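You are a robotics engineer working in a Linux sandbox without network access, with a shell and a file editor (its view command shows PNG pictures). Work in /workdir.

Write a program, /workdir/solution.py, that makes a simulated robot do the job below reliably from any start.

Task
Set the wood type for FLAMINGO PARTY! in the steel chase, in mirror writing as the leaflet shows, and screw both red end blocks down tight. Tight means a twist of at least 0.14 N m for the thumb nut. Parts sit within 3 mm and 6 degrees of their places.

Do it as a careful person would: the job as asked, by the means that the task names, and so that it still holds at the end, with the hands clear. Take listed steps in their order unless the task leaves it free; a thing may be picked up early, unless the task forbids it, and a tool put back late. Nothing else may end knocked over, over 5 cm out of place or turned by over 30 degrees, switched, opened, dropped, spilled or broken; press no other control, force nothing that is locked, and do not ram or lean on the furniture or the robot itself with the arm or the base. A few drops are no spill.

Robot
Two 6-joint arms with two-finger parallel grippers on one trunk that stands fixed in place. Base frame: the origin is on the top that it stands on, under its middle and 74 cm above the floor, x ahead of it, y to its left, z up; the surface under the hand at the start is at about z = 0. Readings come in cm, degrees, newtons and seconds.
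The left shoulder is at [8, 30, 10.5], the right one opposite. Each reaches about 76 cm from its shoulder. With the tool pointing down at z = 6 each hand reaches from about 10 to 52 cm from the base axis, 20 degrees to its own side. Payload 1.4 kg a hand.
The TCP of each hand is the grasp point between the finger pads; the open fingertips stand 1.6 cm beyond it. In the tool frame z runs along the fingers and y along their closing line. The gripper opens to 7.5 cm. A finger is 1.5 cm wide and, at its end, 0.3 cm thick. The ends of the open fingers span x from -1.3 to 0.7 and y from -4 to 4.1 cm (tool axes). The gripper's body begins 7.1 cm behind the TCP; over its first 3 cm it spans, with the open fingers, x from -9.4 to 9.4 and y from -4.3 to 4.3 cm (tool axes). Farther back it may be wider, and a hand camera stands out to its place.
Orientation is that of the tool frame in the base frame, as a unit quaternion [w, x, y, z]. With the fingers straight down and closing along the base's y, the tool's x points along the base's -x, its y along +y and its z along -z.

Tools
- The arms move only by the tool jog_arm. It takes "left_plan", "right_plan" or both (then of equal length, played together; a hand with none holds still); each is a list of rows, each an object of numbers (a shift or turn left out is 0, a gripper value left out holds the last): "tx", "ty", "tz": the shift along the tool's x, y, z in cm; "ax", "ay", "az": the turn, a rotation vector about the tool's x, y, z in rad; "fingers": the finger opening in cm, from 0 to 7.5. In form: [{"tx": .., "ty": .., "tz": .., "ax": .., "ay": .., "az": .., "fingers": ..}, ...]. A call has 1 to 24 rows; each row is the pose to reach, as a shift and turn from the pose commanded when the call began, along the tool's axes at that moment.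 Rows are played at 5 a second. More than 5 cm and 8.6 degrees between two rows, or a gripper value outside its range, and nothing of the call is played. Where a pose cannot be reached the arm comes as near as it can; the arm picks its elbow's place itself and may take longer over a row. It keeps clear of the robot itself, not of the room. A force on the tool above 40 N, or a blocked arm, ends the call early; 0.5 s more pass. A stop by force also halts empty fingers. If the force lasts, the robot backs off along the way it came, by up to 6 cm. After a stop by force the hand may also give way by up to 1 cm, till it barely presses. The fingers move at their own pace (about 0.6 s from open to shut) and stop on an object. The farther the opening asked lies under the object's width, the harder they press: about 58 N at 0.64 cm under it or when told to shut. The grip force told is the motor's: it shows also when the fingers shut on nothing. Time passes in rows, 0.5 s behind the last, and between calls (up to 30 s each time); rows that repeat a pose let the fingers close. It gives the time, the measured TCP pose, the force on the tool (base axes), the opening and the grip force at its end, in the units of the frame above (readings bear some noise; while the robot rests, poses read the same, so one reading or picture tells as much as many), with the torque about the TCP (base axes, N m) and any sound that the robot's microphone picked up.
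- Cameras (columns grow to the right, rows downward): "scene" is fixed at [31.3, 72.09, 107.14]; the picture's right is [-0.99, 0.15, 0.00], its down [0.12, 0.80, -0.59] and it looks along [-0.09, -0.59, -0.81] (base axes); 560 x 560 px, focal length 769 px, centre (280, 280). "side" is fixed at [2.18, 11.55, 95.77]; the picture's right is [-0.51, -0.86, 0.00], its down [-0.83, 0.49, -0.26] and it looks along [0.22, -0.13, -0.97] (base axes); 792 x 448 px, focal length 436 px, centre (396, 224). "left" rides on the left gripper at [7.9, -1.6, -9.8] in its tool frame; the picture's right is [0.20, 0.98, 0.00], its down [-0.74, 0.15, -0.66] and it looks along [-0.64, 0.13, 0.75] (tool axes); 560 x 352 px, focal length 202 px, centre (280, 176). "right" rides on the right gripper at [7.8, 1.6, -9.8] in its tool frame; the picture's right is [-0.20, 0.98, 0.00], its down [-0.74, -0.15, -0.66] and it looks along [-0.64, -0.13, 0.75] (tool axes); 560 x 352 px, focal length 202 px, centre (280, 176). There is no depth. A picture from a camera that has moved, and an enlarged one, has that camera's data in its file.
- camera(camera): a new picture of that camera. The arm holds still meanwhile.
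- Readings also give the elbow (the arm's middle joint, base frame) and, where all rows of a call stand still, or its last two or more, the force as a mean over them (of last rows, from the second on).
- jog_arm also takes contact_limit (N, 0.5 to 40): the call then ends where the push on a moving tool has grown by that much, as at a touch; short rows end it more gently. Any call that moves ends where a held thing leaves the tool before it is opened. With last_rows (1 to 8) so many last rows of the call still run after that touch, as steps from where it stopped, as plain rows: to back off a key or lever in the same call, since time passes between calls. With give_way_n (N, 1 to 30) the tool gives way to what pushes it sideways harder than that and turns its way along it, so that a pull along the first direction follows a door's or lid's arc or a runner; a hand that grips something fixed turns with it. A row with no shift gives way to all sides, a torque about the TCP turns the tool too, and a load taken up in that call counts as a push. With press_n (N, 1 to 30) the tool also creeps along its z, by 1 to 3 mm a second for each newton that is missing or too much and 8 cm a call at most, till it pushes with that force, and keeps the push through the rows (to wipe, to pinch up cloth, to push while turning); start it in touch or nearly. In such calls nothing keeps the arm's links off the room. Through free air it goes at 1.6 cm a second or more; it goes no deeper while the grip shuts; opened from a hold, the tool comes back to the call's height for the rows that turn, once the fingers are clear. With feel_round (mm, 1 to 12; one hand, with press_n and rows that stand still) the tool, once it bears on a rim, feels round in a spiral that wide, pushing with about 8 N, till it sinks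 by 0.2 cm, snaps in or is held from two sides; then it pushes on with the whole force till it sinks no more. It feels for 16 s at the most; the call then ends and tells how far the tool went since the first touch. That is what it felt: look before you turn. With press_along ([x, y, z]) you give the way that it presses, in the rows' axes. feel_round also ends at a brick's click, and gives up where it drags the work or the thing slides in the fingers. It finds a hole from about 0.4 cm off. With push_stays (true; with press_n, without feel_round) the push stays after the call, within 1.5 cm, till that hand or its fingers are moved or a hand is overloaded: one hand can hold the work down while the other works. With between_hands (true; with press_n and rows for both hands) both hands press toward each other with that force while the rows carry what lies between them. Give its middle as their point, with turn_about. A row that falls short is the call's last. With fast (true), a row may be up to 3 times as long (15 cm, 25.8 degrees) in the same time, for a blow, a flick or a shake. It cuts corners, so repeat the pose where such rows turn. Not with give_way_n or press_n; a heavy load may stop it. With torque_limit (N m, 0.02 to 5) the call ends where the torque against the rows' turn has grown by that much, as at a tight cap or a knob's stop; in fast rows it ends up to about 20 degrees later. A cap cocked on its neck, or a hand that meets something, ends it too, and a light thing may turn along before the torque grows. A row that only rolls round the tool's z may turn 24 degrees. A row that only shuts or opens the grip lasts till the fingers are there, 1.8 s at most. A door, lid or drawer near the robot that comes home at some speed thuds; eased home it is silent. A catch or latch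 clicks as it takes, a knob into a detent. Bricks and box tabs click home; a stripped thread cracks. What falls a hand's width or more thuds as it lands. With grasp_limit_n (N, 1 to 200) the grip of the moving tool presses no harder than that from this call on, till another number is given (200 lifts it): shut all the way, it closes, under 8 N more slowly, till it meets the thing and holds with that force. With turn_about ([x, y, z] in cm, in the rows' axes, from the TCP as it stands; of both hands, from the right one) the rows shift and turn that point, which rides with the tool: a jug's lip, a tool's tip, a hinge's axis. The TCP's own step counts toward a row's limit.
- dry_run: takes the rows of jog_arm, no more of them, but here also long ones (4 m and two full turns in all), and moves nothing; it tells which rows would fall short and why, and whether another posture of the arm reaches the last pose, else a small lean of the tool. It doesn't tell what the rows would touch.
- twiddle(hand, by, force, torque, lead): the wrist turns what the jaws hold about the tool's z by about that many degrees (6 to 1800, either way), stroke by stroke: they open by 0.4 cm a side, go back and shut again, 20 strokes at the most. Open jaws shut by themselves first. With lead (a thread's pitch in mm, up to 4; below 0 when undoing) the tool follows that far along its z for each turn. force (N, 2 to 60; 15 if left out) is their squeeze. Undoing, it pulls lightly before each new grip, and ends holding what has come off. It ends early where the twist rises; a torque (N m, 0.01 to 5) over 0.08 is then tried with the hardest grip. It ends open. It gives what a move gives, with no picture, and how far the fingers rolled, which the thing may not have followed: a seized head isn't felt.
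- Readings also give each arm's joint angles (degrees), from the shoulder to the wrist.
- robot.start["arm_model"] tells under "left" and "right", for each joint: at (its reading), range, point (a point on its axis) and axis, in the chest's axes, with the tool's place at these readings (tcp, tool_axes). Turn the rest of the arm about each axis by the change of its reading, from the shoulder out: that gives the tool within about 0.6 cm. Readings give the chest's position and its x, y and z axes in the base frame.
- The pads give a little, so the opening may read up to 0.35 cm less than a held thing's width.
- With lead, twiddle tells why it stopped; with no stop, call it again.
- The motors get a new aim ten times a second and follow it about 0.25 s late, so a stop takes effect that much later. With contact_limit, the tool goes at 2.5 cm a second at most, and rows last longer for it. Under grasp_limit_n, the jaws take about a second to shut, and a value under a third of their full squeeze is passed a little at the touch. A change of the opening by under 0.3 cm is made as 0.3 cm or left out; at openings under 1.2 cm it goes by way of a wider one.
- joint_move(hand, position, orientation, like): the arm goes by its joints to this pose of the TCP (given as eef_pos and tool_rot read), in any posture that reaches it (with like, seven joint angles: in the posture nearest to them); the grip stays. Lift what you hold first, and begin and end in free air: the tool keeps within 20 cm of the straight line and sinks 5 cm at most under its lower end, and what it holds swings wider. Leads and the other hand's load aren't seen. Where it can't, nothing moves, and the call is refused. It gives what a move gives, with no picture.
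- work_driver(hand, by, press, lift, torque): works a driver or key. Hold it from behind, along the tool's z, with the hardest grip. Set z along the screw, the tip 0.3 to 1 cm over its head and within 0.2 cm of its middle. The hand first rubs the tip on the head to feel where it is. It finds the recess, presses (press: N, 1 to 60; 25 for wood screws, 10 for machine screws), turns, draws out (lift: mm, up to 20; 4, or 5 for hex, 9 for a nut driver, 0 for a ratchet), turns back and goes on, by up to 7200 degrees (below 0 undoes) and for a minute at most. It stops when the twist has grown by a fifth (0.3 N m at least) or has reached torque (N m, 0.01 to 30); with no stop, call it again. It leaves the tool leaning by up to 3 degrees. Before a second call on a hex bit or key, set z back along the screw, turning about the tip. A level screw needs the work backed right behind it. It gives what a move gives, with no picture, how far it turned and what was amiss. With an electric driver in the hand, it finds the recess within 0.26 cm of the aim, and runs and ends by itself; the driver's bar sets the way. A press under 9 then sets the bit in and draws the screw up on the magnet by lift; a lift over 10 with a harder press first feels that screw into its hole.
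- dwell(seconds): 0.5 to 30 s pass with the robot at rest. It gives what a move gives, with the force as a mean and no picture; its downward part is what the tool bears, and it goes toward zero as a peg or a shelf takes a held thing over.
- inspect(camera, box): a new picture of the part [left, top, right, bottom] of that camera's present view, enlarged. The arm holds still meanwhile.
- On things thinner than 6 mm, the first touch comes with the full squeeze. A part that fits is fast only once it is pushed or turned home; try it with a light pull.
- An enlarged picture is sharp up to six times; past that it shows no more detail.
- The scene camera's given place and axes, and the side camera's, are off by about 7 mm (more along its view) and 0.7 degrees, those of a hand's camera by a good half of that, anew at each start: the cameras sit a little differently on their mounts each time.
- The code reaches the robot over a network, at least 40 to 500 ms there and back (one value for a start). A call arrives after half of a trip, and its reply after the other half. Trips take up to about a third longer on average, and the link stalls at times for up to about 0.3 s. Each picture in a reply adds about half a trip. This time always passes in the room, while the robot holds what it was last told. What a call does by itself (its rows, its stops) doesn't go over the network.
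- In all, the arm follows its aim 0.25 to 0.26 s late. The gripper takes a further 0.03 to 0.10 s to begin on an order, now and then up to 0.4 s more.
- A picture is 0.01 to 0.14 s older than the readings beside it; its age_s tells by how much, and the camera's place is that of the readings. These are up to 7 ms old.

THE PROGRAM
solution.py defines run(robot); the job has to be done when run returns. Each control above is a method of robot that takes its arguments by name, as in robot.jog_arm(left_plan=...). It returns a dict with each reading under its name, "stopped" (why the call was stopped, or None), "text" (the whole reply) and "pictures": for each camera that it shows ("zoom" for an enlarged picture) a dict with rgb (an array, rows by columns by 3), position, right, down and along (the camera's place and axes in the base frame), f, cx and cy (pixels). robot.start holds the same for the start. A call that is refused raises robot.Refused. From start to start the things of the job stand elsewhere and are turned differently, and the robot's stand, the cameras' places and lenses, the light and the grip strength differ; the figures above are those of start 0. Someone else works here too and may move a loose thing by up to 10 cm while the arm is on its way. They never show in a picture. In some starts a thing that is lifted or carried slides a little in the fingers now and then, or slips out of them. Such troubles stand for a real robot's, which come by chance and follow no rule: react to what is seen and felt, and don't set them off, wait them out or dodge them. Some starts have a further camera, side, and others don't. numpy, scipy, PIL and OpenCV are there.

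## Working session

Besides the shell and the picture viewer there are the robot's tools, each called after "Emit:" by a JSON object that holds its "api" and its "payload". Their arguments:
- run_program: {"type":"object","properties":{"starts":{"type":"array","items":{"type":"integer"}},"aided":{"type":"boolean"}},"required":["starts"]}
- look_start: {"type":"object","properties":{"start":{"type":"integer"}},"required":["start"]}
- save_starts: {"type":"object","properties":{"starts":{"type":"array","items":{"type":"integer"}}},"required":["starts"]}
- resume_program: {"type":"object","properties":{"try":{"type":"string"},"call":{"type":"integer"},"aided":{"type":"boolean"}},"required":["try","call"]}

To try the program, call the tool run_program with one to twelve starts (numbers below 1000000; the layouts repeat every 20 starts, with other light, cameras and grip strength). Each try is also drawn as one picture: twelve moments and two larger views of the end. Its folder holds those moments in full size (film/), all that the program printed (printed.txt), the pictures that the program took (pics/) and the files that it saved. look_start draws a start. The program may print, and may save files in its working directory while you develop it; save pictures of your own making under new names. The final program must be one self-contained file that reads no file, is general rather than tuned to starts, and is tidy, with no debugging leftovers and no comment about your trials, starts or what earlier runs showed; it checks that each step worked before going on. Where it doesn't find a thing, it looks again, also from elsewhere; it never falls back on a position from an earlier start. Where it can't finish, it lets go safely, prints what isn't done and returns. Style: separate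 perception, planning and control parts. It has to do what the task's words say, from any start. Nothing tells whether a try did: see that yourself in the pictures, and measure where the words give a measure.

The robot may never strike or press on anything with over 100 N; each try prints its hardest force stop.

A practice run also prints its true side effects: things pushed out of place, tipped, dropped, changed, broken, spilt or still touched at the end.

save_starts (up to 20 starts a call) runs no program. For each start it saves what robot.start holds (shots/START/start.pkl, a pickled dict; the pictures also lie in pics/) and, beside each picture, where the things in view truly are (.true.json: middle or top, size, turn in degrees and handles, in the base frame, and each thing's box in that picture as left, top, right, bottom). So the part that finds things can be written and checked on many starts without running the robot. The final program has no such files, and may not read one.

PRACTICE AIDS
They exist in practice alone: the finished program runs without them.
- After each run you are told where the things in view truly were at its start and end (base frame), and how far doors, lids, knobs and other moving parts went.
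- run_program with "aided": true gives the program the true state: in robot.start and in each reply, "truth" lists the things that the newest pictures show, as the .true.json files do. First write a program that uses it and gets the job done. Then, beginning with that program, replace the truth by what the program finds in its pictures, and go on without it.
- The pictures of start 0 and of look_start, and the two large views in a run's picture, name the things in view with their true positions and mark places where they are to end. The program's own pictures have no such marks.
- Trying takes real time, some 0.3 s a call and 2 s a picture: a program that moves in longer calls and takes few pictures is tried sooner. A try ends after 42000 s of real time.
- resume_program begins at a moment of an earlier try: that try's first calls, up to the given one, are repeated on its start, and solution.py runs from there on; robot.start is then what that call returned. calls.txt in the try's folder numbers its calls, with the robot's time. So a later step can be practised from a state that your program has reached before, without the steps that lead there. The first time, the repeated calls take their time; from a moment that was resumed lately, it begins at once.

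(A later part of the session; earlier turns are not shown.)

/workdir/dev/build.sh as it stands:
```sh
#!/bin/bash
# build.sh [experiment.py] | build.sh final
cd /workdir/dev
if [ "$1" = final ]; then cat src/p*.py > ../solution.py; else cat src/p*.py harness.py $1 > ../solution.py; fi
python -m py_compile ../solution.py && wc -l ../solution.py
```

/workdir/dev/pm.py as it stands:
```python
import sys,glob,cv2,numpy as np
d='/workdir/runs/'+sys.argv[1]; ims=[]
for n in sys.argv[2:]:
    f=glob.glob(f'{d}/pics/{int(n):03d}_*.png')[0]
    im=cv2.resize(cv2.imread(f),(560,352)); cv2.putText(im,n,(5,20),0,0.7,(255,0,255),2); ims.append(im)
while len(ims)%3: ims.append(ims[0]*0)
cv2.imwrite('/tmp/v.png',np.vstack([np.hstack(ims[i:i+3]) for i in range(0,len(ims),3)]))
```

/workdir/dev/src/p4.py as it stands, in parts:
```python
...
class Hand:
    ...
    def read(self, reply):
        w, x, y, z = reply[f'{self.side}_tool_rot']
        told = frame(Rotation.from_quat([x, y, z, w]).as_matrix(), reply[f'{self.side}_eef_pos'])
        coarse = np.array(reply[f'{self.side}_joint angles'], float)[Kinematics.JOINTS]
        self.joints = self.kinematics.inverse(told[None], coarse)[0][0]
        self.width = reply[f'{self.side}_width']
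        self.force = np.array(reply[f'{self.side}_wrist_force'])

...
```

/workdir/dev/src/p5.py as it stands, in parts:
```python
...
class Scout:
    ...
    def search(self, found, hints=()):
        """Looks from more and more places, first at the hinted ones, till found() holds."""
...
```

View /tmp/v.png

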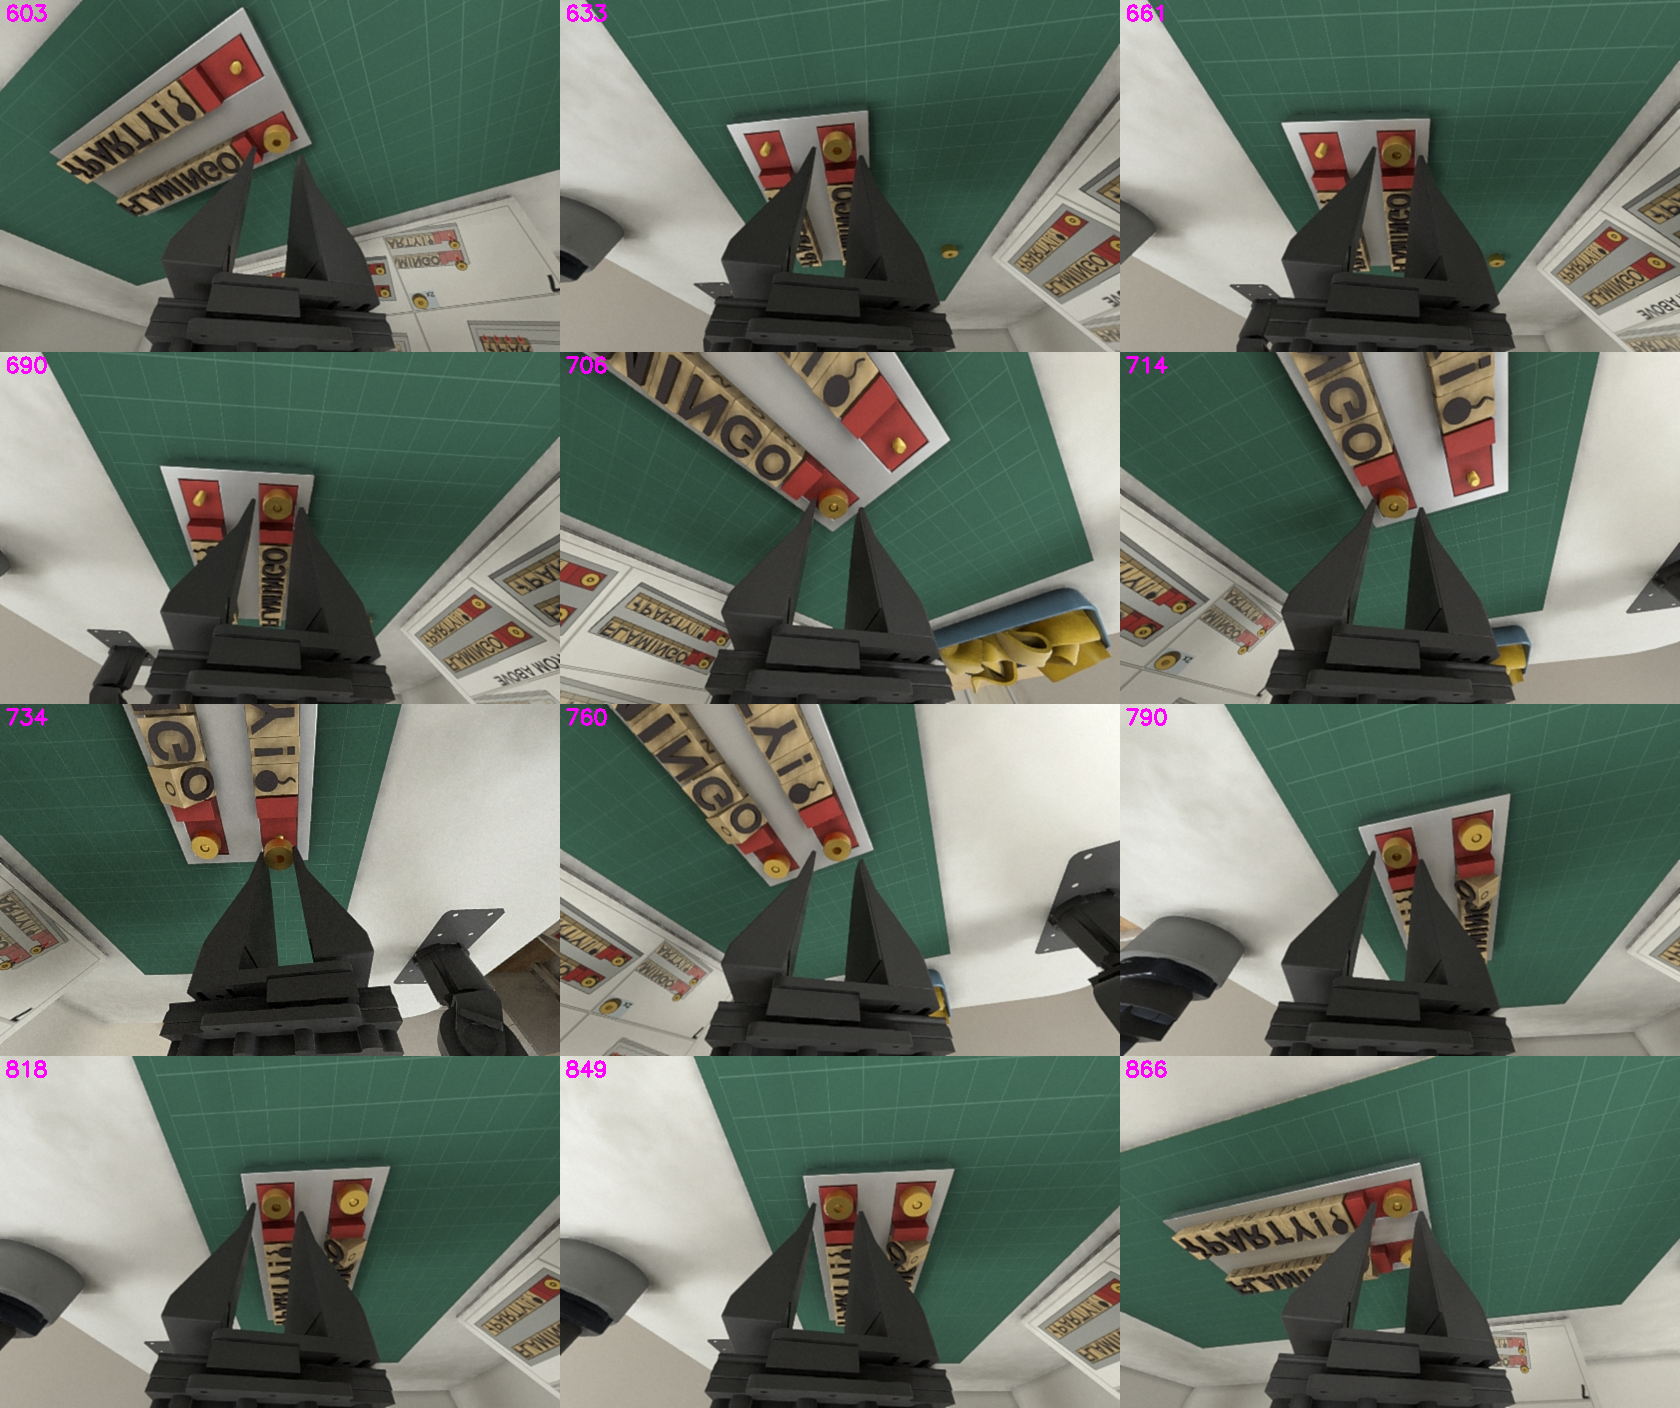

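```bash
cd /workdir/runs/048_start301; python - <<'E'
import json
for n in ('714_left','721_right','734_right','742_right','749_right','754_right'):
    d=json.load(open(f'pics/{n}.json')); print(n,d)
E
python /workdir/dev/pm.py 048_start301 721 722 735 742 743 750; awk '$2>840 && $2<935' calls.txt | tr '\n' ';'
```

```text
714_left {'position': [29.52, 1.08, 14.27], 'right': [-0.9079, 0.4177, -0.0338], 'down': [0.285, 0.6744, 0.6812], 'along': [0.3073, 0.6088, -0.7314], 'f': 202.5, 'cx': 280.0, 'cy': 176.0, 'age_s': 0.024}
721_right {'position': [38.44, -7.87, 15.97], 'right': [0.2345, 0.9719, 0.0201], 'down': [0.6976, -0.1826, 0.6929], 'along': [0.677, -0.1485, -0.7208], 'f': 202.5, 'cx': 280.0, 'cy': 176.0, 'age_s': 0.019}
734_right {'position': [27.99, 2.14, 16.14], 'right': [-0.9994, -0.0151, -0.0327], 'down': [-0.0334, 0.7295, 0.683], 'along': [0.0136, 0.6838, -0.7296], 'f': 202.5, 'cx': 280.0, 'cy': 176.0, 'age_s': 0.028}
742_right {'position': [27.98, 2.23, 15.15], 'right': [-0.9989, -0.0256, -0.039], 'down': [-0.0455, 0.725, 0.6872], 'along': [0.0107, 0.6883, -0.7254], 'f': 202.5, 'cx': 280.0, 'cy': 176.0, 'age_s': 0.027}
749_right {'position': [28.16, 1.87, 14.5], 'right': [-0.9992, -0.0212, -0.0345], 'down': [-0.0395, 0.6995, 0.7135], 'along': [0.0091, 0.7143, -0.6998], 'f': 202.5, 'cx': 280.0, 'cy': 176.0, 'age_s': 0.037}
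754_right {'position': [28.16, 1.71, 17.46], 'right': [-0.999, -0.0212, -0.0386], 'down': [-0.0425, 0.6936, 0.7191], 'along': [0.0115, 0.72, -0.6939], 'f': 202.5, 'cx': 280.0, 'cy': 176.0, 'age_s': 0.044}
647 840.2 s jog_arm;648 842.0 s jog_arm;649 843.0 s jog_arm;650 844.0 s jog_arm;651 844.1 s camera;652 844.3 s inspect;653 846.4 s jog_arm;654 847.6 s jog_arm;655 848.9 s jog_arm;656 850.0 s jog_arm;657 851.0 s jog_arm;658 852.0 s jog_arm;659 852.1 s camera;660 852.4 s inspect;661 854.2 s jog_arm;662 857.8 s jog_arm;663 858.0 s dry_run;664 858.8 s joint_move;665 861.6 s jog_arm;666 861.9 s camera;667 862.1 s inspect;668 863.9 s jog_arm;669 864.9 s jog_arm;670 866.0 s jog_arm;671 867.2 s jog_arm;672 868.3 s jog_arm;673 869.4 s jog_arm;674 870.4 s jog_arm;675 871.8 s jog_arm;676 873.4 s jog_arm;677 873.6 s dry_run;678 878.0 s jog_arm;679 878.1 s camera;680 878.3 s inspect;681 879.6 s jog_arm;682 880.7 s jog_arm;683 881.7 s jog_arm;684 883.5 s jog_arm;685 884.4 s jog_arm;686 884.5 s camera;687 884.7 s inspect;688 885.6 s jog_arm;689 886.8 s jog_arm;690 887.9 s jog_arm;691 889.7 s jog_arm;692 890.5 s jog_arm;693 890.6 s camera;694 890.9 s inspect;695 891.8 s jog_arm;696 893.0 s jog_arm;697 894.2 s jog_arm;698 894.3 s camera;699 894.5 s inspect;700 900.3 s jog_arm;701 901.5 s jog_arm;702 902.4 s joint_move;703 906.0 s jog_arm;704 906.1 s camera;705 906.3 s inspect;706 907.9 s jog_arm;707 908.9 s jog_arm;708 910.1 s jog_arm;709 911.1 s jog_arm;710 912.2 s jog_arm;711 913.4 s jog_arm;712 918.5 s jog_arm;713 919.5 s jog_arm;714 920.5 s jog_arm;715 926.0 s jog_arm;716 927.3 s jog_arm;717 928.5 s jog_arm;718 933.5 s jog_arm;719 934.8 s jog_arm;
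```

View /tmp/v.png

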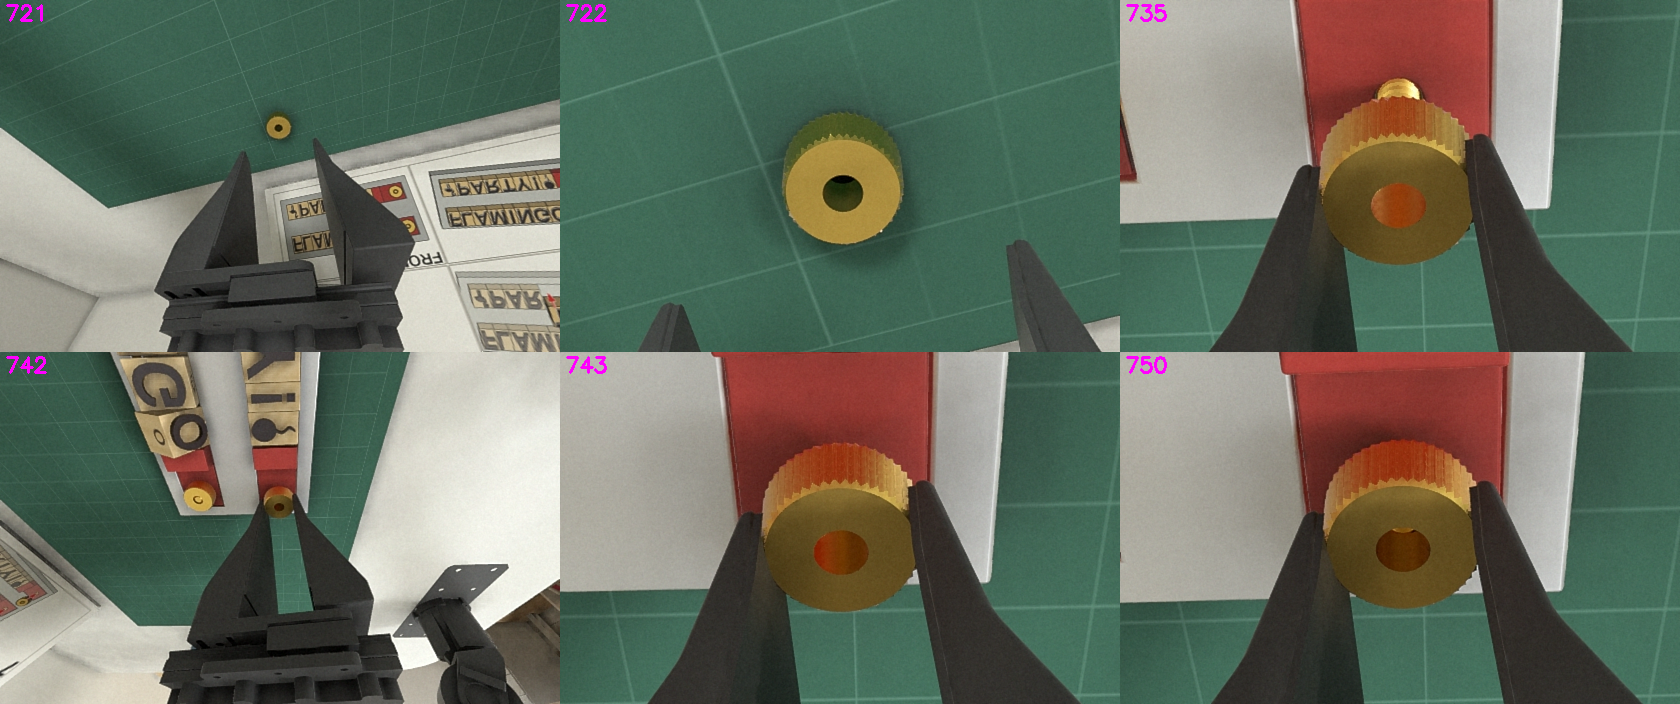

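```bash
cd /workdir/dev && cp ../solution.py final_v2.py && ./build.sh e0.py; cat harness.py; cat res.sh; cat e11.py
```

```text
2705 ../solution.py


# ---------------------------------------------------------------- development harness
import pickle as _pk, time as _tm, traceback as _tb, types as _ty
np.set_printoptions(precision=2,suppress=True,linewidth=250)
_out=None; _R=None
def _fmt(v):
    if isinstance(v,Part): return f'<{v.shape.name}{"" if v.certain else "?"} q{v.quality:.2f} {_fmt(v.pose)}>'
    if isinstance(v,Shape): return v.name
    if isinstance(v,Grasp): return f'G({v.side} c{v.cost:.1f} d{v.direct:d} o{v.opening:.1f} {_fmt(v.tool)})'
    if isinstance(v,Hand): return v.side
    if isinstance(v,View): return f'V{int(v.located)}'
    if isinstance(v,np.ndarray) and v.shape==(4,4):
        P=v if v[2,2]>0 else v@FINGERS_DOWN
        return '[%.2f %.2f %.2f y%.1f t%.1f]'%(*v[:3,3],yaw_of(P),tilt_of(P))
    if isinstance(v,(tuple,list)): return '('+' '.join(_fmt(x) for x in v[:6])+')'
    if isinstance(v,float): return f'{v:.2f}'
    if callable(v) or isinstance(v,(Bench,Job,Eyes,Planner,Scout)): return ''
    return str(v)
def LOG(*a):
    if _out: print(f'#{_R.n} t{_R.t:.0f}',*[_fmt(x) for x in a],file=_out,flush=True)
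class _Logged:
    def __init__(s,robot):
        s._r=robot; s.start=robot.start; s.Refused=robot.Refused; s.n=0; s.t=0; s.truth=None
        s.f=open('calls.pkl','wb'); _pk.dump(dict(robot.start),s.f)
    def __getattr__(s,name):
        def f(**kw):
            try: r=getattr(s._r,name)(**kw)
            except s.Refused as e:
                _pk.dump((name,kw,str(e)),s.f); s.f.flush(); LOG('REFUSED',name,str(e)[:200]); raise
            s.n+=1; s.t=r.get('t',s.t); s.truth=r.get('truth',s.truth); d=dict(r)
            d['pictures']={k:{**p,'rgb':cv2.imencode('.png',np.ascontiguousarray(p['rgb']),[cv2.IMWRITE_PNG_COMPRESSION,1])[1]} for k,p in r.get('pictures',{}).items()}
            _pk.dump((name,kw,d),s.f); s.f.flush()
            if s.f.tell()>30e6: s.f.close(); s.f=open(f'calls_{s.n:05d}.pkl','wb')
            if r.get('stopped') or any('of reach' in k or 'short' in k or 'something' in k for k in r) or name=='twiddle' or 'feel_round' in kw or 'torque_limit' in kw or 'sound' in r['text']: LOG('  !',name,r.get('stopped'),{k:v for k,v in r.items() if not k.startswith(('left_','right_','chest','text','pictures','truth','stopped')) and k!='t' and 'allow' not in k},*([r['left_torque'],r['right_torque']] if 'torque_limit' in kw else []))
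            return r
        return f
def _trace(owner,name,args=True,post=None):
    fn=owner[name] if isinstance(owner,dict) else getattr(owner,name,None)
    if fn is None: return
    def w(*a,**k):
        try: r=fn(*a,**k)
        except (Interrupted,GiveUp) as e:
            if not getattr(e,'told',0): e.told=1; LOG(name,'RAISED',repr(e))
            raise
        if post: post(r,*a,**k)
        else: LOG(name,*(a if args else ()),'->',r)
        return r
    if isinstance(owner,dict): owner[name]=w
    else: setattr(owner,name,w)
def _moved(r,h,*legs,**k):
    g=legs[-1][0]; LOG('   glide',h,g,'err',h.pose[:3,3]-g[:3,3],np.degrees(log6(h.pose@inv(g))[3:]).round(1),'F',h.force,'w',h.width)
def _cases():
    f=open('cases.pkl','wb'); G=globals(); of=View.__init__
    def tagged(v,*a):
        of(v,*a); v.n=_R.n
    View.__init__=tagged
    def pack(x):
        if isinstance(x,Shape): return ('shape',x.name)
        if isinstance(x,Part): return ('part',x.shape.name,x.pose,x.quality,x.certain)
        if isinstance(x,Bench): return ('bench',x.chase,[pack(p) for p in x.loose],[(s.name,p) for s,p in x.seated])
        return x
    def hook(n):
        fn=G[n]
        def w(v,*a,**k):
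            A=[pack(x) for x in a]; r=fn(v,*a,**k); _pk.dump((n,v.n,v.pose,v.gain,A,pack(r)),f); f.flush(); return r
        G[n]=w
    for n in ('recognise','identify','fit_held','fit_seated','find_fingertip','fit_chase'): hook(n)
    rc=G['reconstruct']
    def w(views,b,p):
        A=[[(v.n,v.pose,v.gain) for v in views],pack(b),pack(p)]; r=rc(views,b,p); _pk.dump(('reconstruct',views[0].n,views[0].pose,views[0].gain,A,pack(r)),f); f.flush(); return r
    G['reconstruct']=w
def _install():
    G=globals(); _cases()
    for n in ('recognise','reconstruct','identify','fit_held','fit_seated'): _trace(G,n,False)
    _trace(G,'find_chase',False); _trace(G,'fit_chase',False); _trace(G,'find_fingertip',False)
    _trace(Hand,'glide',post=_moved); _trace(Hand,'travel',post=lambda r,h,g,**k:_moved(r,h,(g,1)))
    _trace(Hand,'push',post=lambda r,h,*l:_moved(r,h,*l))
    _trace(Hand,'twist',post=lambda r,h,d,t:LOG('   twist',h,d,r,h.width,h.pose))
    _trace(Hand,'grip',post=lambda r,h,o,*n:LOG('   grip',h,o,'w',h.width,h.pose))
    _trace(Eyes,'take_in',post=lambda r,e,c,p:LOG('  look',c,r,*([e.hands[c].pose] if c in e.hands else [])))
    _trace(Eyes,'check_fingertips',post=lambda r,e,h,s:LOG('fingertips',list(s),h.model.state[20:23],np.degrees(h.model.state[23:])))
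    for n in ('choose_grasp','fetch','put_aside','bring_to_seat','slide_in','thread_on','onto_stud','look_at_seat','recover','withdraw')+TRACE: _trace(Job,n)
    for n in ('look_at','find','proofread'): _trace(Scout,n)
    _trace(Bench,'unbook'); _trace(Bench,'book',post=lambda r,b,s,p:LOG('install',s,p))
    for n in ('fetch','bring_to_seat'): _checkpointed(n)
TRACE=()
_SH={s.name:s for v in SHAPES_BY_COLOUR.values() for s in v}
def _plain(o): return {k:v for k,v in o.__dict__.items() if isinstance(v,(np.ndarray,np.generic,float,int,bool,str,type(None)))}
def _checkpointed(name):
    fn=getattr(Job,name)
    def w(j,*a):
        b=j.bench; l=j.load
        d=dict(hands={s:(_plain(h),_plain(h.model)) for s,h in j.arms.hands.items()},job=_plain(j),scout=_plain(j.scout),arms=_plain(j.arms),gains=j.eyes.gains,chase=b.chase,
          loose=[(p.shape.name,_plain(p)) for p in b.loose],seated=[(s.name,p) for s,p in b.seated],load=l and (l.hand.side,l.shape.name,l.hold),args=[x.name if isinstance(x,Shape) else x for x in a],name=name)
        with open('ckpt.pkl','ab') as f: _pk.dump((_R.n,d),f)
        LOG('CKPT',name,*a[:1]); return fn(j,*a)
    setattr(Job,name,w)
def resumed(robot,run,n):
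    import os
    folder=f'/workdir/runs/{run}/'
    with open(folder+'calls.pkl','rb') as f: robot.start=_pk.load(f)
    robot.f.seek(0); robot.f.truncate(); _pk.dump(robot.start,robot.f)
    with open(folder+'ckpt.pkl','rb') as f:
        while True:
            k,d=_pk.load(f)
            if k==n: break
    j=Job(robot); b=j.bench
    for s,(h,m) in d['hands'].items(): j.arms.hands[s].__dict__.update(h); j.arms.hands[s].model.__dict__.update(m)
    j.__dict__.update(d['job']); j.scout.__dict__.update(d.get('scout',{'chase_lost':False})); j.arms.__dict__.update(d['arms']); j.eyes.gains=d['gains']; b.chase=d['chase']
    b.loose=[Part(_SH[n],**{k:v for k,v in p.items()}) for n,p in d['loose']]; b.seated=[(_SH[n],p) for n,p in d['seated']]
    l=d['load']; j.load=l and Load(j.arms.hands[l[0]],_SH[l[1]],l[2],span_of(_SH[l[1]],squared(l[2],_SH[l[1]])))
    return j,d['args'][-1]
_run0=run
def main(robot): return _run0(robot)
def run(robot):
    global _out,_R
    _out=open('trace.txt','w'); _R=_Logged(robot); _install(); t=_tm.process_time()
    try: main(_R)
    except Exception: s=_tb.format_exc(); LOG(s); print(s.strip().split('\n')[-1][:200])
    print('calls',_R.n,'t',_R.t,'cpu',round(_tm.process_time()-t))
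#!/bin/bash
# res.sh RUN CALL COUNT [exp]
(echo "RUN,CALL,COUNT='$1',$2,$3"; cat ${4:-e6.py}) > /tmp/exp.py; ./build.sh /tmp/exp.py
def main(robot):
    now=dict(robot.start)
    j,seat=resumed(robot,RUN,CALL); j.load=None
    for h in j.arms.hands.values(): h.read(now); h.aim=h.joints; h.aim_known=False; h.is_shut=False
    j.last_seen=j.arms.hands[j.arms.busy_side].pose[:3,3]; j.upset=True
    for _ in range(COUNT):
        if j.planner.open_seats(): j.persist(j.install_next)
    j.arms.park()
```

Emit:
{"api": "run_program", "payload": {"starts": [301]}}

```text
start 301: the program ran to its end; ended at 1120 s after 792 calls; force stops 0; side effects: none; picture: runs/049_start301/film.png
truly, at the start (base frame, cm): type chase middle [31.2, 0.7, 1.7], turned -90.0 degrees; letter block middle [26.7, -21.6, 1.8], turned -90.0 degrees; letter block middle [33.7, -16.0, 1.8], turned -90.0 degrees; letter block middle [40.7, 22.6, 1.8], turned -90.0 degrees; letter block middle [33.7, -21.6, 1.8], turned -90.0 degrees; letter block middle [40.7, 17.0, 1.8], turned -90.0 degrees; letter block middle [33.7, -27.2, 1.8], turned -90.0 degrees; letter block middle [40.7, -21.6, 1.8], turned -90.0 degrees; letter block middle [33.7, 22.6, 1.8], turned -90.0 degrees; flamingo block middle [33.7, 28.2, 1.8], turned -90.0 degrees; letter block middle [26.7, 17.0, 1.8], turned -90.0 degrees; letter block middle [23.4, -33.9, 1.5], turned -122.0 degrees; letter block middle [33.7, 17.0, 1.8], turned -90.0 degrees; letter block middle [26.7, -16.0, 1.8], turned -90.0 degrees; letter block middle [26.7, 28.2, 1.8], turned -90.0 degrees; exclamation block middle [41.5, -16.2, 1.8], turned 86.0 degrees
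truly, at the end (base frame, cm): type chase middle [31.1, 0.7, 1.7], turned -90.0 degrees; letter block middle [33.8, -7.9, 2.2], turned -90.0 degrees; letter block middle [33.8, -6.4, 2.2], turned -90.0 degrees; letter block middle [28.4, -3.9, 2.2], turned -90.0 degrees; letter block middle [33.8, -2.5, 2.2], turned -90.0 degrees; letter block middle [33.8, -0.9, 2.2], turned -90.0 degrees; letter block middle [33.8, 0.6, 2.2], turned -90.0 degrees; letter block middle [33.8, 2.4, 2.2], turned -90.0 degrees; letter block middle [33.8, 4.4, 2.2], turned -90.0 degrees; flamingo block middle [28.4, -7.7, 2.2], turned -90.0 degrees; letter block middle [28.4, -5.8, 2.2], turned -90.0 degrees; letter block middle [33.8, -4.6, 2.2], turned -90.0 degrees; letter block middle [28.4, -2.0, 2.2], turned -90.0 degrees; letter block middle [28.4, -0.2, 2.2], turned -90.0 degrees; letter block middle [28.4, 1.7, 2.2], turned -90.0 degrees; exclamation block middle [28.4, 3.2, 2.2], turned -90.0 degrees
calls 792 t 1119.9 cpu 45
```

```bash
cd /workdir/runs/049_start301; grep -n "CKPT fetch thumb" trace.txt; awk '/CKPT fetch thumb/{c++} c>=2' trace.txt | head -48 | cut -c1-200
```

```text
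687:#508 t589 CKPT fetch thumb nut
860:#647 t845 CKPT fetch thumb nut
#647 t845 CKPT fetch thumb nut
#648 t847    glide left [-2.35 8.49 6.55 y60.2 t0.4] err [-0.04  0.11 -0.06] [-0.2 -0.   0.1] F [ 0.4  0.7 -1.2] w 2.81
#649 t851    glide left [-6.96 39.00 11.10 y21.7 t0.0] err [-0.48 -0.02 -0.  ] [ 0.1 -0.1  0.5] F [ 0.8 -0.1  1. ] w 2.81
#650 t851 choose_grasp  thumb nut [-2.70 8.31 1.32 y0.0 t0.0] -> (G(right c1.9 d1 o3.3 [10.40 -10.72 1.95 y-2.6 t0.0]) <thumb nut q0.99 [10.40 -10.72 -0.00 y-2.6 t0.0]>)
#652 t855    glide right [10.40 -10.72 5.45 y-2.6 t0.0] err [-0.06  0.1   0.04] [ 0.2  0.1 -0.3] F [-1.5 -1.   0.1] w 4.48
#653 t855   look right V1 [10.45 -10.66 5.85 y-2.9 t0.7]
#653 t855 fit_chase -> None
#654 t855 identify -> <thumb nut q0.98 [10.40 -10.73 0.00 y-2.9 t0.0]>
#655 t857    glide right [10.40 -10.73 3.20 y-2.9 t0.0] err [-0.13  0.03 -0.43] [-0.1  0.7  0. ] F [-0.9 -0.6 -0.3] w 3.31
#656 t858    glide right [10.40 -10.73 3.20 y-2.9 t0.0] err [ 0.04  0.04 -0.13] [0.  0.  0.1] F [1.7 0.7 0.5] w 3.31
#657 t859    glide right [10.40 -10.73 1.95 y-2.9 t0.0] err [-0.07  0.01 -0.13] [-0.1  0.   0.1] F [1.1 0.6 2.2] w 3.31
#658 t860    grip right 0 w 1.86 [10.33 -10.73 1.83 y-3.2 t0.2]
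#659 t862    glide right [10.40 -10.73 5.45 y-2.9 t0.0] err [ 0.14 -0.09  0.19] [ 0.2 -0.5 -0. ] F [-2.9 -1.4 -1.6] w 1.86
#659 t862 fetch  thumb nut [-2.70 8.31 1.32 y0.0 t0.0] -> None
#659 t862 CKPT bring_to_seat [-2.70 8.31 1.32 y0.0 t0.0]
#661 t867    glide right [-7.69 8.42 5.32 y99.6 t0.0] err [-0.1  -0.02 -0.36] [ 0.1  0.2 -0. ] F [ 0.4  0.1 -1.1] w 1.86
#662 t867   look right V1 [-7.80 8.31 4.66 y99.6 t0.5]
#662 t867 fit_chase -> [-5.05 0.17 0.00 y-0.3 t0.0]
#663 t867 fit_held -> <thumb nut q0.93 [-7.76 8.41 2.88 y99.6 t0.8]>
#664 t868    glide right [-7.76 8.42 4.46 y99.7 t1.2] err [0.1  0.02 0.4 ] [ 0.4 -0.3  0. ] F [-1.  -3.5 -1. ] w 1.86
#665 t869    glide right [-7.76 8.42 4.46 y99.7 t1.2] err [-0.07 -0.02 -0.1 ] [-0.1  0.3  0.1] F [-1. -2. -1.] w 1.86
#666 t871    glide right [-7.76 8.42 3.21 y99.7 t1.2] err [-0.02 -0.01  0.4 ] [-0.2 -0.1  0.1] F [0.7 1.8 3.1] w 1.86
#668 t872   look right V1 [-7.77 8.45 3.61 y99.8 t1.3]
#668 t872 fit_chase -> [-5.06 0.16 0.00 y-0.3 t0.0]
#669 t872 fit_held -> <thumb nut q0.92 [-7.72 8.52 1.84 y99.8 t0.6]>
#669 t872 onto_stud  [-2.70 8.31 1.32 y100.0 t0.0] -> True
#671 t874    grip right 2.80 w 2.85 [-7.66 8.48 3.83 y99.8 t1.3]
#672 t876    glide right [-7.66 8.48 5.33 y99.8 t1.3] err [0.   0.14 0.3 ] [ 0.5 -0.3  0.1] F [-0.4 -0.7 -0.2] w 2.85
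#672 t876 bring_to_seat  [-2.70 8.31 1.32 y0.0 t0.0] -> None
#673 t876   look right V1 [-7.67 8.64 5.67 y99.8 t0.9]
#673 t876 fit_chase -> [-5.05 0.16 0.00 y-0.2 t0.0]
#674 t876 fit_seated -> <thumb nut q0.93 [-7.71 8.48 1.87 y99.9 t1.4]>
#674 t876 look_at_seat  thumb nut 0.51 -> <thumb nut q0.93 [-7.71 8.48 1.87 y99.9 t1.4]>
#675 t878    glide right [-7.67 8.64 5.67 y99.8 t0.9] err [0.17 0.13 0.23] [ 0.2 -0.1 -0. ] F [0.3 1.3 0.9] w 2.85
#677 t884    glide right [-6.75 -39.00 11.10 y-19.7 t0.0] err [ 0.1  -0.04  0.11] [-0.3  0.2  0.3] F [ 1.4 -0.9  1.6] w 2.85
#679 t889    glide left [-7.72 8.48 5.72 y54.9 t0.0] err [-0.18 -0.02 -0.34] [ 0.1  0.5 -0. ] F [ 0.4 -0.9 -0.1] w 2.81
#680 t889   look left V1 [-7.83 8.55 5.37 y55.0 t0.4]
#680 t889 fit_chase -> [-5.07 0.17 0.00 y-0.2 t0.0]
#681 t889 fit_seated -> <thumb nut q0.93 [-7.72 8.47 1.89 y99.5 t1.4]>
#681 t889 look_at_seat  thumb nut 0.55 -> <thumb nut q0.93 [-7.72 8.47 1.89 y99.5 t1.4]>
#682 t891    glide left [-7.74 8.49 4.94 y54.9 t0.0] err [-0.11  0.09 -0.12] [0.2 0.1 0.1] F [0.2 0.2 0.1] w 2.81
#683 t892    glide left [-7.74 8.49 3.74 y54.9 t0.0] err [-0.06  0.01 -0.08] [ 0.1  0.1 -0.1] F [ 0.4  0.8 -0.3] w 2.81
#684 t893    grip left 0 w 1.82 [-7.70 8.44 3.62 y54.9 t0.1]
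#685 t898   ! jog_arm None {} (-0.04 -0.13 0.01) (-0.03 0.02 0.01)
#685 t898    twist left 170.00 False 1.82 [-7.67 8.52 3.66 y-114.5 t0.3]
#686 t900    grip left 2.80 w 2.81 [-7.71 8.58 3.58 y-115.2 t0.4]
#687 t901    glide left [-7.71 8.58 5.08 y-115.2 t0.4] err [-0.1   0.06 -0.11] [ 0.3  0.3 -0.1] F [ 0.5  0.9 -0.4] w 2.81
#688 t906    glide left [-7.74 8.49 4.94 y54.9 t0.0] err [-0.06 -0.09 -0.04] [-0.2  0.1  0.1] F [ 0.1 -0.5  0. ] w 2.81
```

```bash
cd /workdir/dev; cat src/p2.py
```

```text
# ======================================================================================
# Arm models: kinematics, and what the cameras teach about the true arms
# ======================================================================================

SIDES = ('left', 'right')
FINGER_REACH = 1.6                      # fingertips beyond the TCP
FINGERTIP_CORNER = (0.62, 0.12, 1.55)   # what the hand's camera sees: x, y beyond the pad, z


class Kinematics:
    """One arm as its motors see it, in the base frame. Works on many postures at once."""
    JOINTS = [0, 1, 3, 4, 5, 6]

    def __init__(self, start, side):
        model = start['arm_model'][side]
        chest = np.array(start['chest position'], float)
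        self.home, self.limits, points, axes = (np.array(model[key], float)[self.JOINTS]
                                                for key in ('at', 'range', 'point', 'axis'))
        self.points, self.axes = points + chest, unit(axes)
        left, _, right = np.linalg.svd(np.array(model['tool_axes'], float).T)
        self.home_tool = frame(left @ right, model['tcp'] + chest)
        self.generators = np.zeros((6, 4, 4))
        for generator, point, axis in zip(self.generators, self.points, self.axes):
            generator[:3] = np.c_[skew(axis), np.cross(point, axis)]

    def forward(self, joints):
        """Tool poses, and the joints' twists as columns."""
        angles = np.radians(joints - self.home)[..., None, None]
        pose = np.broadcast_to(np.eye(4), angles.shape[:-3] + (4, 4))
        twists = []
        for i, generator in enumerate(self.generators):
            axis = pose[..., :3, :3] @ self.axes[i]
            point = pose[..., :3, :3] @ self.points[i] + pose[..., :3, 3]
            twists.append(np.concatenate([np.cross(point, axis), axis], -1))
            angle = angles[..., i, :, :]
            pose = pose @ (np.eye(4) + np.sin(angle) * generator
                           + (1 - np.cos(angle)) * generator @ generator)
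        return pose @ self.home_tool, np.stack(twists, -1)

    def tool(self, joints):
        return self.forward(joints)[0]

    def inverse(self, goals, near=None):
        """Joints for each pose, and how far they stay from their limits (negative: no way)."""
        goals = np.asarray(goals)
        joints = np.tile(self.home if near is None else near, (len(goals), 1))
        if near is None:
            wrists = goals[:, :3, 3] + goals[:, :3, :3] @ apply(inv(self.home_tool), self.points[5])
            bearing = np.degrees(np.arctan2(*(wrists - self.points[0]).T[1::-1]))
            heading = np.degrees(np.arctan2(-goals[:, 0, 1], goals[:, 1, 1]))
            joints[:, 0] = self.axes[0, 2] * bearing
            joints[:, 5] = self.axes[5, 2] * wrap(heading - bearing)
        lever = 15.0
        for _ in range(25):
            poses, twists = self.forward(joints)
            spin = Rotation.from_matrix(goals[:, :3, :3] @ poses[:, :3, :3].swapaxes(1, 2))
            error = np.c_[goals[:, :3, 3] - poses[:, :3, 3], lever * spin.as_rotvec()]
            if np.abs(error).max() < 1e-3:
                break
            linear = twists[:, :3] + np.cross(twists[:, 3:], poses[:, :3, 3:], axis=1)
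            jacobian = np.concatenate([linear, lever * twists[:, 3:]], 1)
            normal = jacobian.swapaxes(1, 2) @ jacobian + 0.2 * np.eye(6)
            step = np.degrees(np.linalg.solve(normal, jacobian.swapaxes(1, 2) @ error[..., None]))
            joints += step[..., 0] / np.maximum(1, np.abs(step).max(1) / 25)
        room = np.minimum(joints - self.limits[:, 0], self.limits[:, 1] - joints).min(1)
        return joints, np.where(np.abs(error).max(1) < 0.02, room, -99.0)


class Calibration:
    """A Kalman filter for where one arm's fingers and camera truly are in the world.

    Its state holds a step of the base's pose, steady offsets and passing play of the joints,
    the sag of shoulder and elbow, and a step of the camera on its mount.
    """
    BASE, OFFSET, PLAY, SAG, MOUNT = (slice(*ends) for ends in
                                      ((0, 6), (6, 12), (12, 18), (18, 20), (20, 26)))
    PLAY_SIGMA = np.radians(0.13)

    def __init__(self, kinematics, told_camera, base):
        self.kinematics, self.rough_base = kinematics, base
        self.rough_mount = inv(kinematics.home_tool) @ told_camera
        self.state = np.zeros(26)
        self.covariance = np.diag(np.r_[spread((1.5, 1.5, 0.15), (0.1, 0.1, 1.5)),
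                                        np.radians([1.8] * 6), [self.PLAY_SIGMA] * 6,
                                        np.radians([1.0] * 2), spread(0.4, 0.45)] ** 2)
        self.last_joints = kinematics.home

    @property
    def base(self):
        return self.rough_base @ exp6(self.state[self.BASE])

    @property
    def foot(self):
        """Where the arm stands."""
        return apply(self.base, self.kinematics.points[0])[:2]

    @property
    def mount(self):
        return self.rough_mount @ exp6(self.state[self.MOUNT])

    def loads(self, joints):
        """For each joint, its share of the two sags: how far out the hand hangs from it."""
        tool, twists = self.kinematics.forward(joints)
        sinking = -(twists[..., 2, :] + np.cross(twists[..., 3:, :], tool[..., :3, 3:], axis=-2)[..., 2, :])
        return sinking[..., None] * np.eye(6)[:, 1:3] / 30

    def joint_errors(self, joints):
        return np.degrees(self.state[self.OFFSET] + self.state[self.PLAY]
                          + self.loads(joints) @ self.state[self.SAG])

    def tool(self, joints):
        return self.base @ self.kinematics.tool(joints + self.joint_errors(joints))

    def joints_for(self, poses, near=None):
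        """Motor angles that put the true tool at these poses, and their room to the limits."""
        true, room = self.kinematics.inverse(inv(self.base) @ np.asarray(poses), near)
        joints = true - self.joint_errors(true)
        limits = self.kinematics.limits
        left = np.minimum(joints - limits[:, 0], limits[:, 1] - joints).min(1)
        return joints, np.where(room > -99, left, room)

    def camera(self, joints):
        """The camera's expected pose, and how a step of the state moves it."""
        tool, twists = self.kinematics.forward(joints + self.joint_errors(joints))
        to_camera = adjoint(inv(tool @ self.mount))
        by_joint = to_camera @ twists
        jacobian = np.c_[to_camera, by_joint, by_joint, by_joint @ self.loads(joints), np.eye(6)]
        return self.base @ tool @ self.mount, jacobian

    def expect(self, joints):
        """Lets the play fade over the way since the last look; gives the camera's pose and doubt."""
        kept = np.ones(26)
        kept[self.PLAY] = np.exp(-np.abs(joints - self.last_joints) / 6 - 0.05)
        self.last_joints = joints
        self.state *= kept
        self.covariance = self.covariance * np.outer(kept, kept) + np.diag(1 - kept ** 2) * self.PLAY_SIGMA ** 2
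        pose, jacobian = self.camera(joints)
        return pose, jacobian @ self.covariance @ jacobian.T

    def correct(self, miss, jacobian, noise, gate):
        doubt = np.linalg.inv(jacobian @ self.covariance @ jacobian.T + noise)
        if miss @ doubt @ miss > gate:
            return False
        gain = self.covariance @ jacobian.T @ doubt
        self.state += gain @ miss
        self.covariance -= gain @ jacobian @ self.covariance
        return True

    def saw_camera_at(self, joints, pose, information):
        expected, jacobian = self.camera(joints)
        noise = 4 * np.linalg.inv(information) + np.diag(spread(0.01, 0.03) ** 2)
        return self.correct(log6(inv(expected) @ pose), jacobian, noise, 150)

    def saw_fingertip(self, corner, direction):
        """Takes in where the camera, at a focal length of one, has a point given in the tool frame."""
        own = Camera((1, 1), 1.0, (0, 0), self.mount)
        jacobian = np.zeros((2, 26))
        jacobian[:, self.MOUNT] = -own.pull(np.eye(4), np.array([corner] * 2), np.eye(2)) @ adjoint(own.pose)
        noise = np.eye(2) * (0.025 * own.scale(corner)) ** 2
        return self.correct(direction - own.project(corner), jacobian, noise, 30)
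```

```bash
cd /workdir/dev; cat > arr.py <<'E'
import re,glob,sys,numpy as np
rows=[]
for pat in sys.argv[1:]:
  for f in sorted(glob.glob(f'/workdir/runs/{pat}*/trace.txt')):
    L=open(f).read().split('\n'); armed=False
    for l in L:
        if 'CKPT bring_to_seat' in l: armed=True
        m=re.search(r'^#(\d+).* fit_held -> <(.+?) q([\d.]+) \[(\S+) (\S+) (\S+) y\S+ t([\d.]+)',l)
        if m and armed:
            armed=False
            if float(m[7])<15: rows.append((float(m[6]),m[2],f.split('/')[3],m[1]))
z=np.array([r[0] for r in rows]); print(len(z),np.percentile(z,[0,.5,1,5,25,50,75,95,100]).round(2))
for r in sorted(rows)[:14]: print(r)
E
python arr.py 04
```

```text
513 [2.72 2.82 2.88 3.12 3.29 3.39 3.48 3.64 4.2 ]
(2.72, 'A', '043_start135', '539')
(2.74, 'I', '047_start230', '170')
(2.78, 'I', '046_start212', '155')
(2.85, 'I', '047_start238', '146')
(2.88, 'thumb nut', '043_start120', '1264')
(2.88, 'thumb nut', '046_start212', '694')
(2.88, 'thumb nut', '049_start301', '663')
(2.9, 'I', '043_start123', '386')
(2.94, 'thumb nut', '046_start213', '538')
(2.98, '!', '043_start121', '869')
(2.98, 'end block', '046_start210', '786')
(3.01, 'R', '043_start120', '583')
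(3.01, 'end block', '046_start217', '453')
(3.02, 'end block', '046_start216', '545')
```

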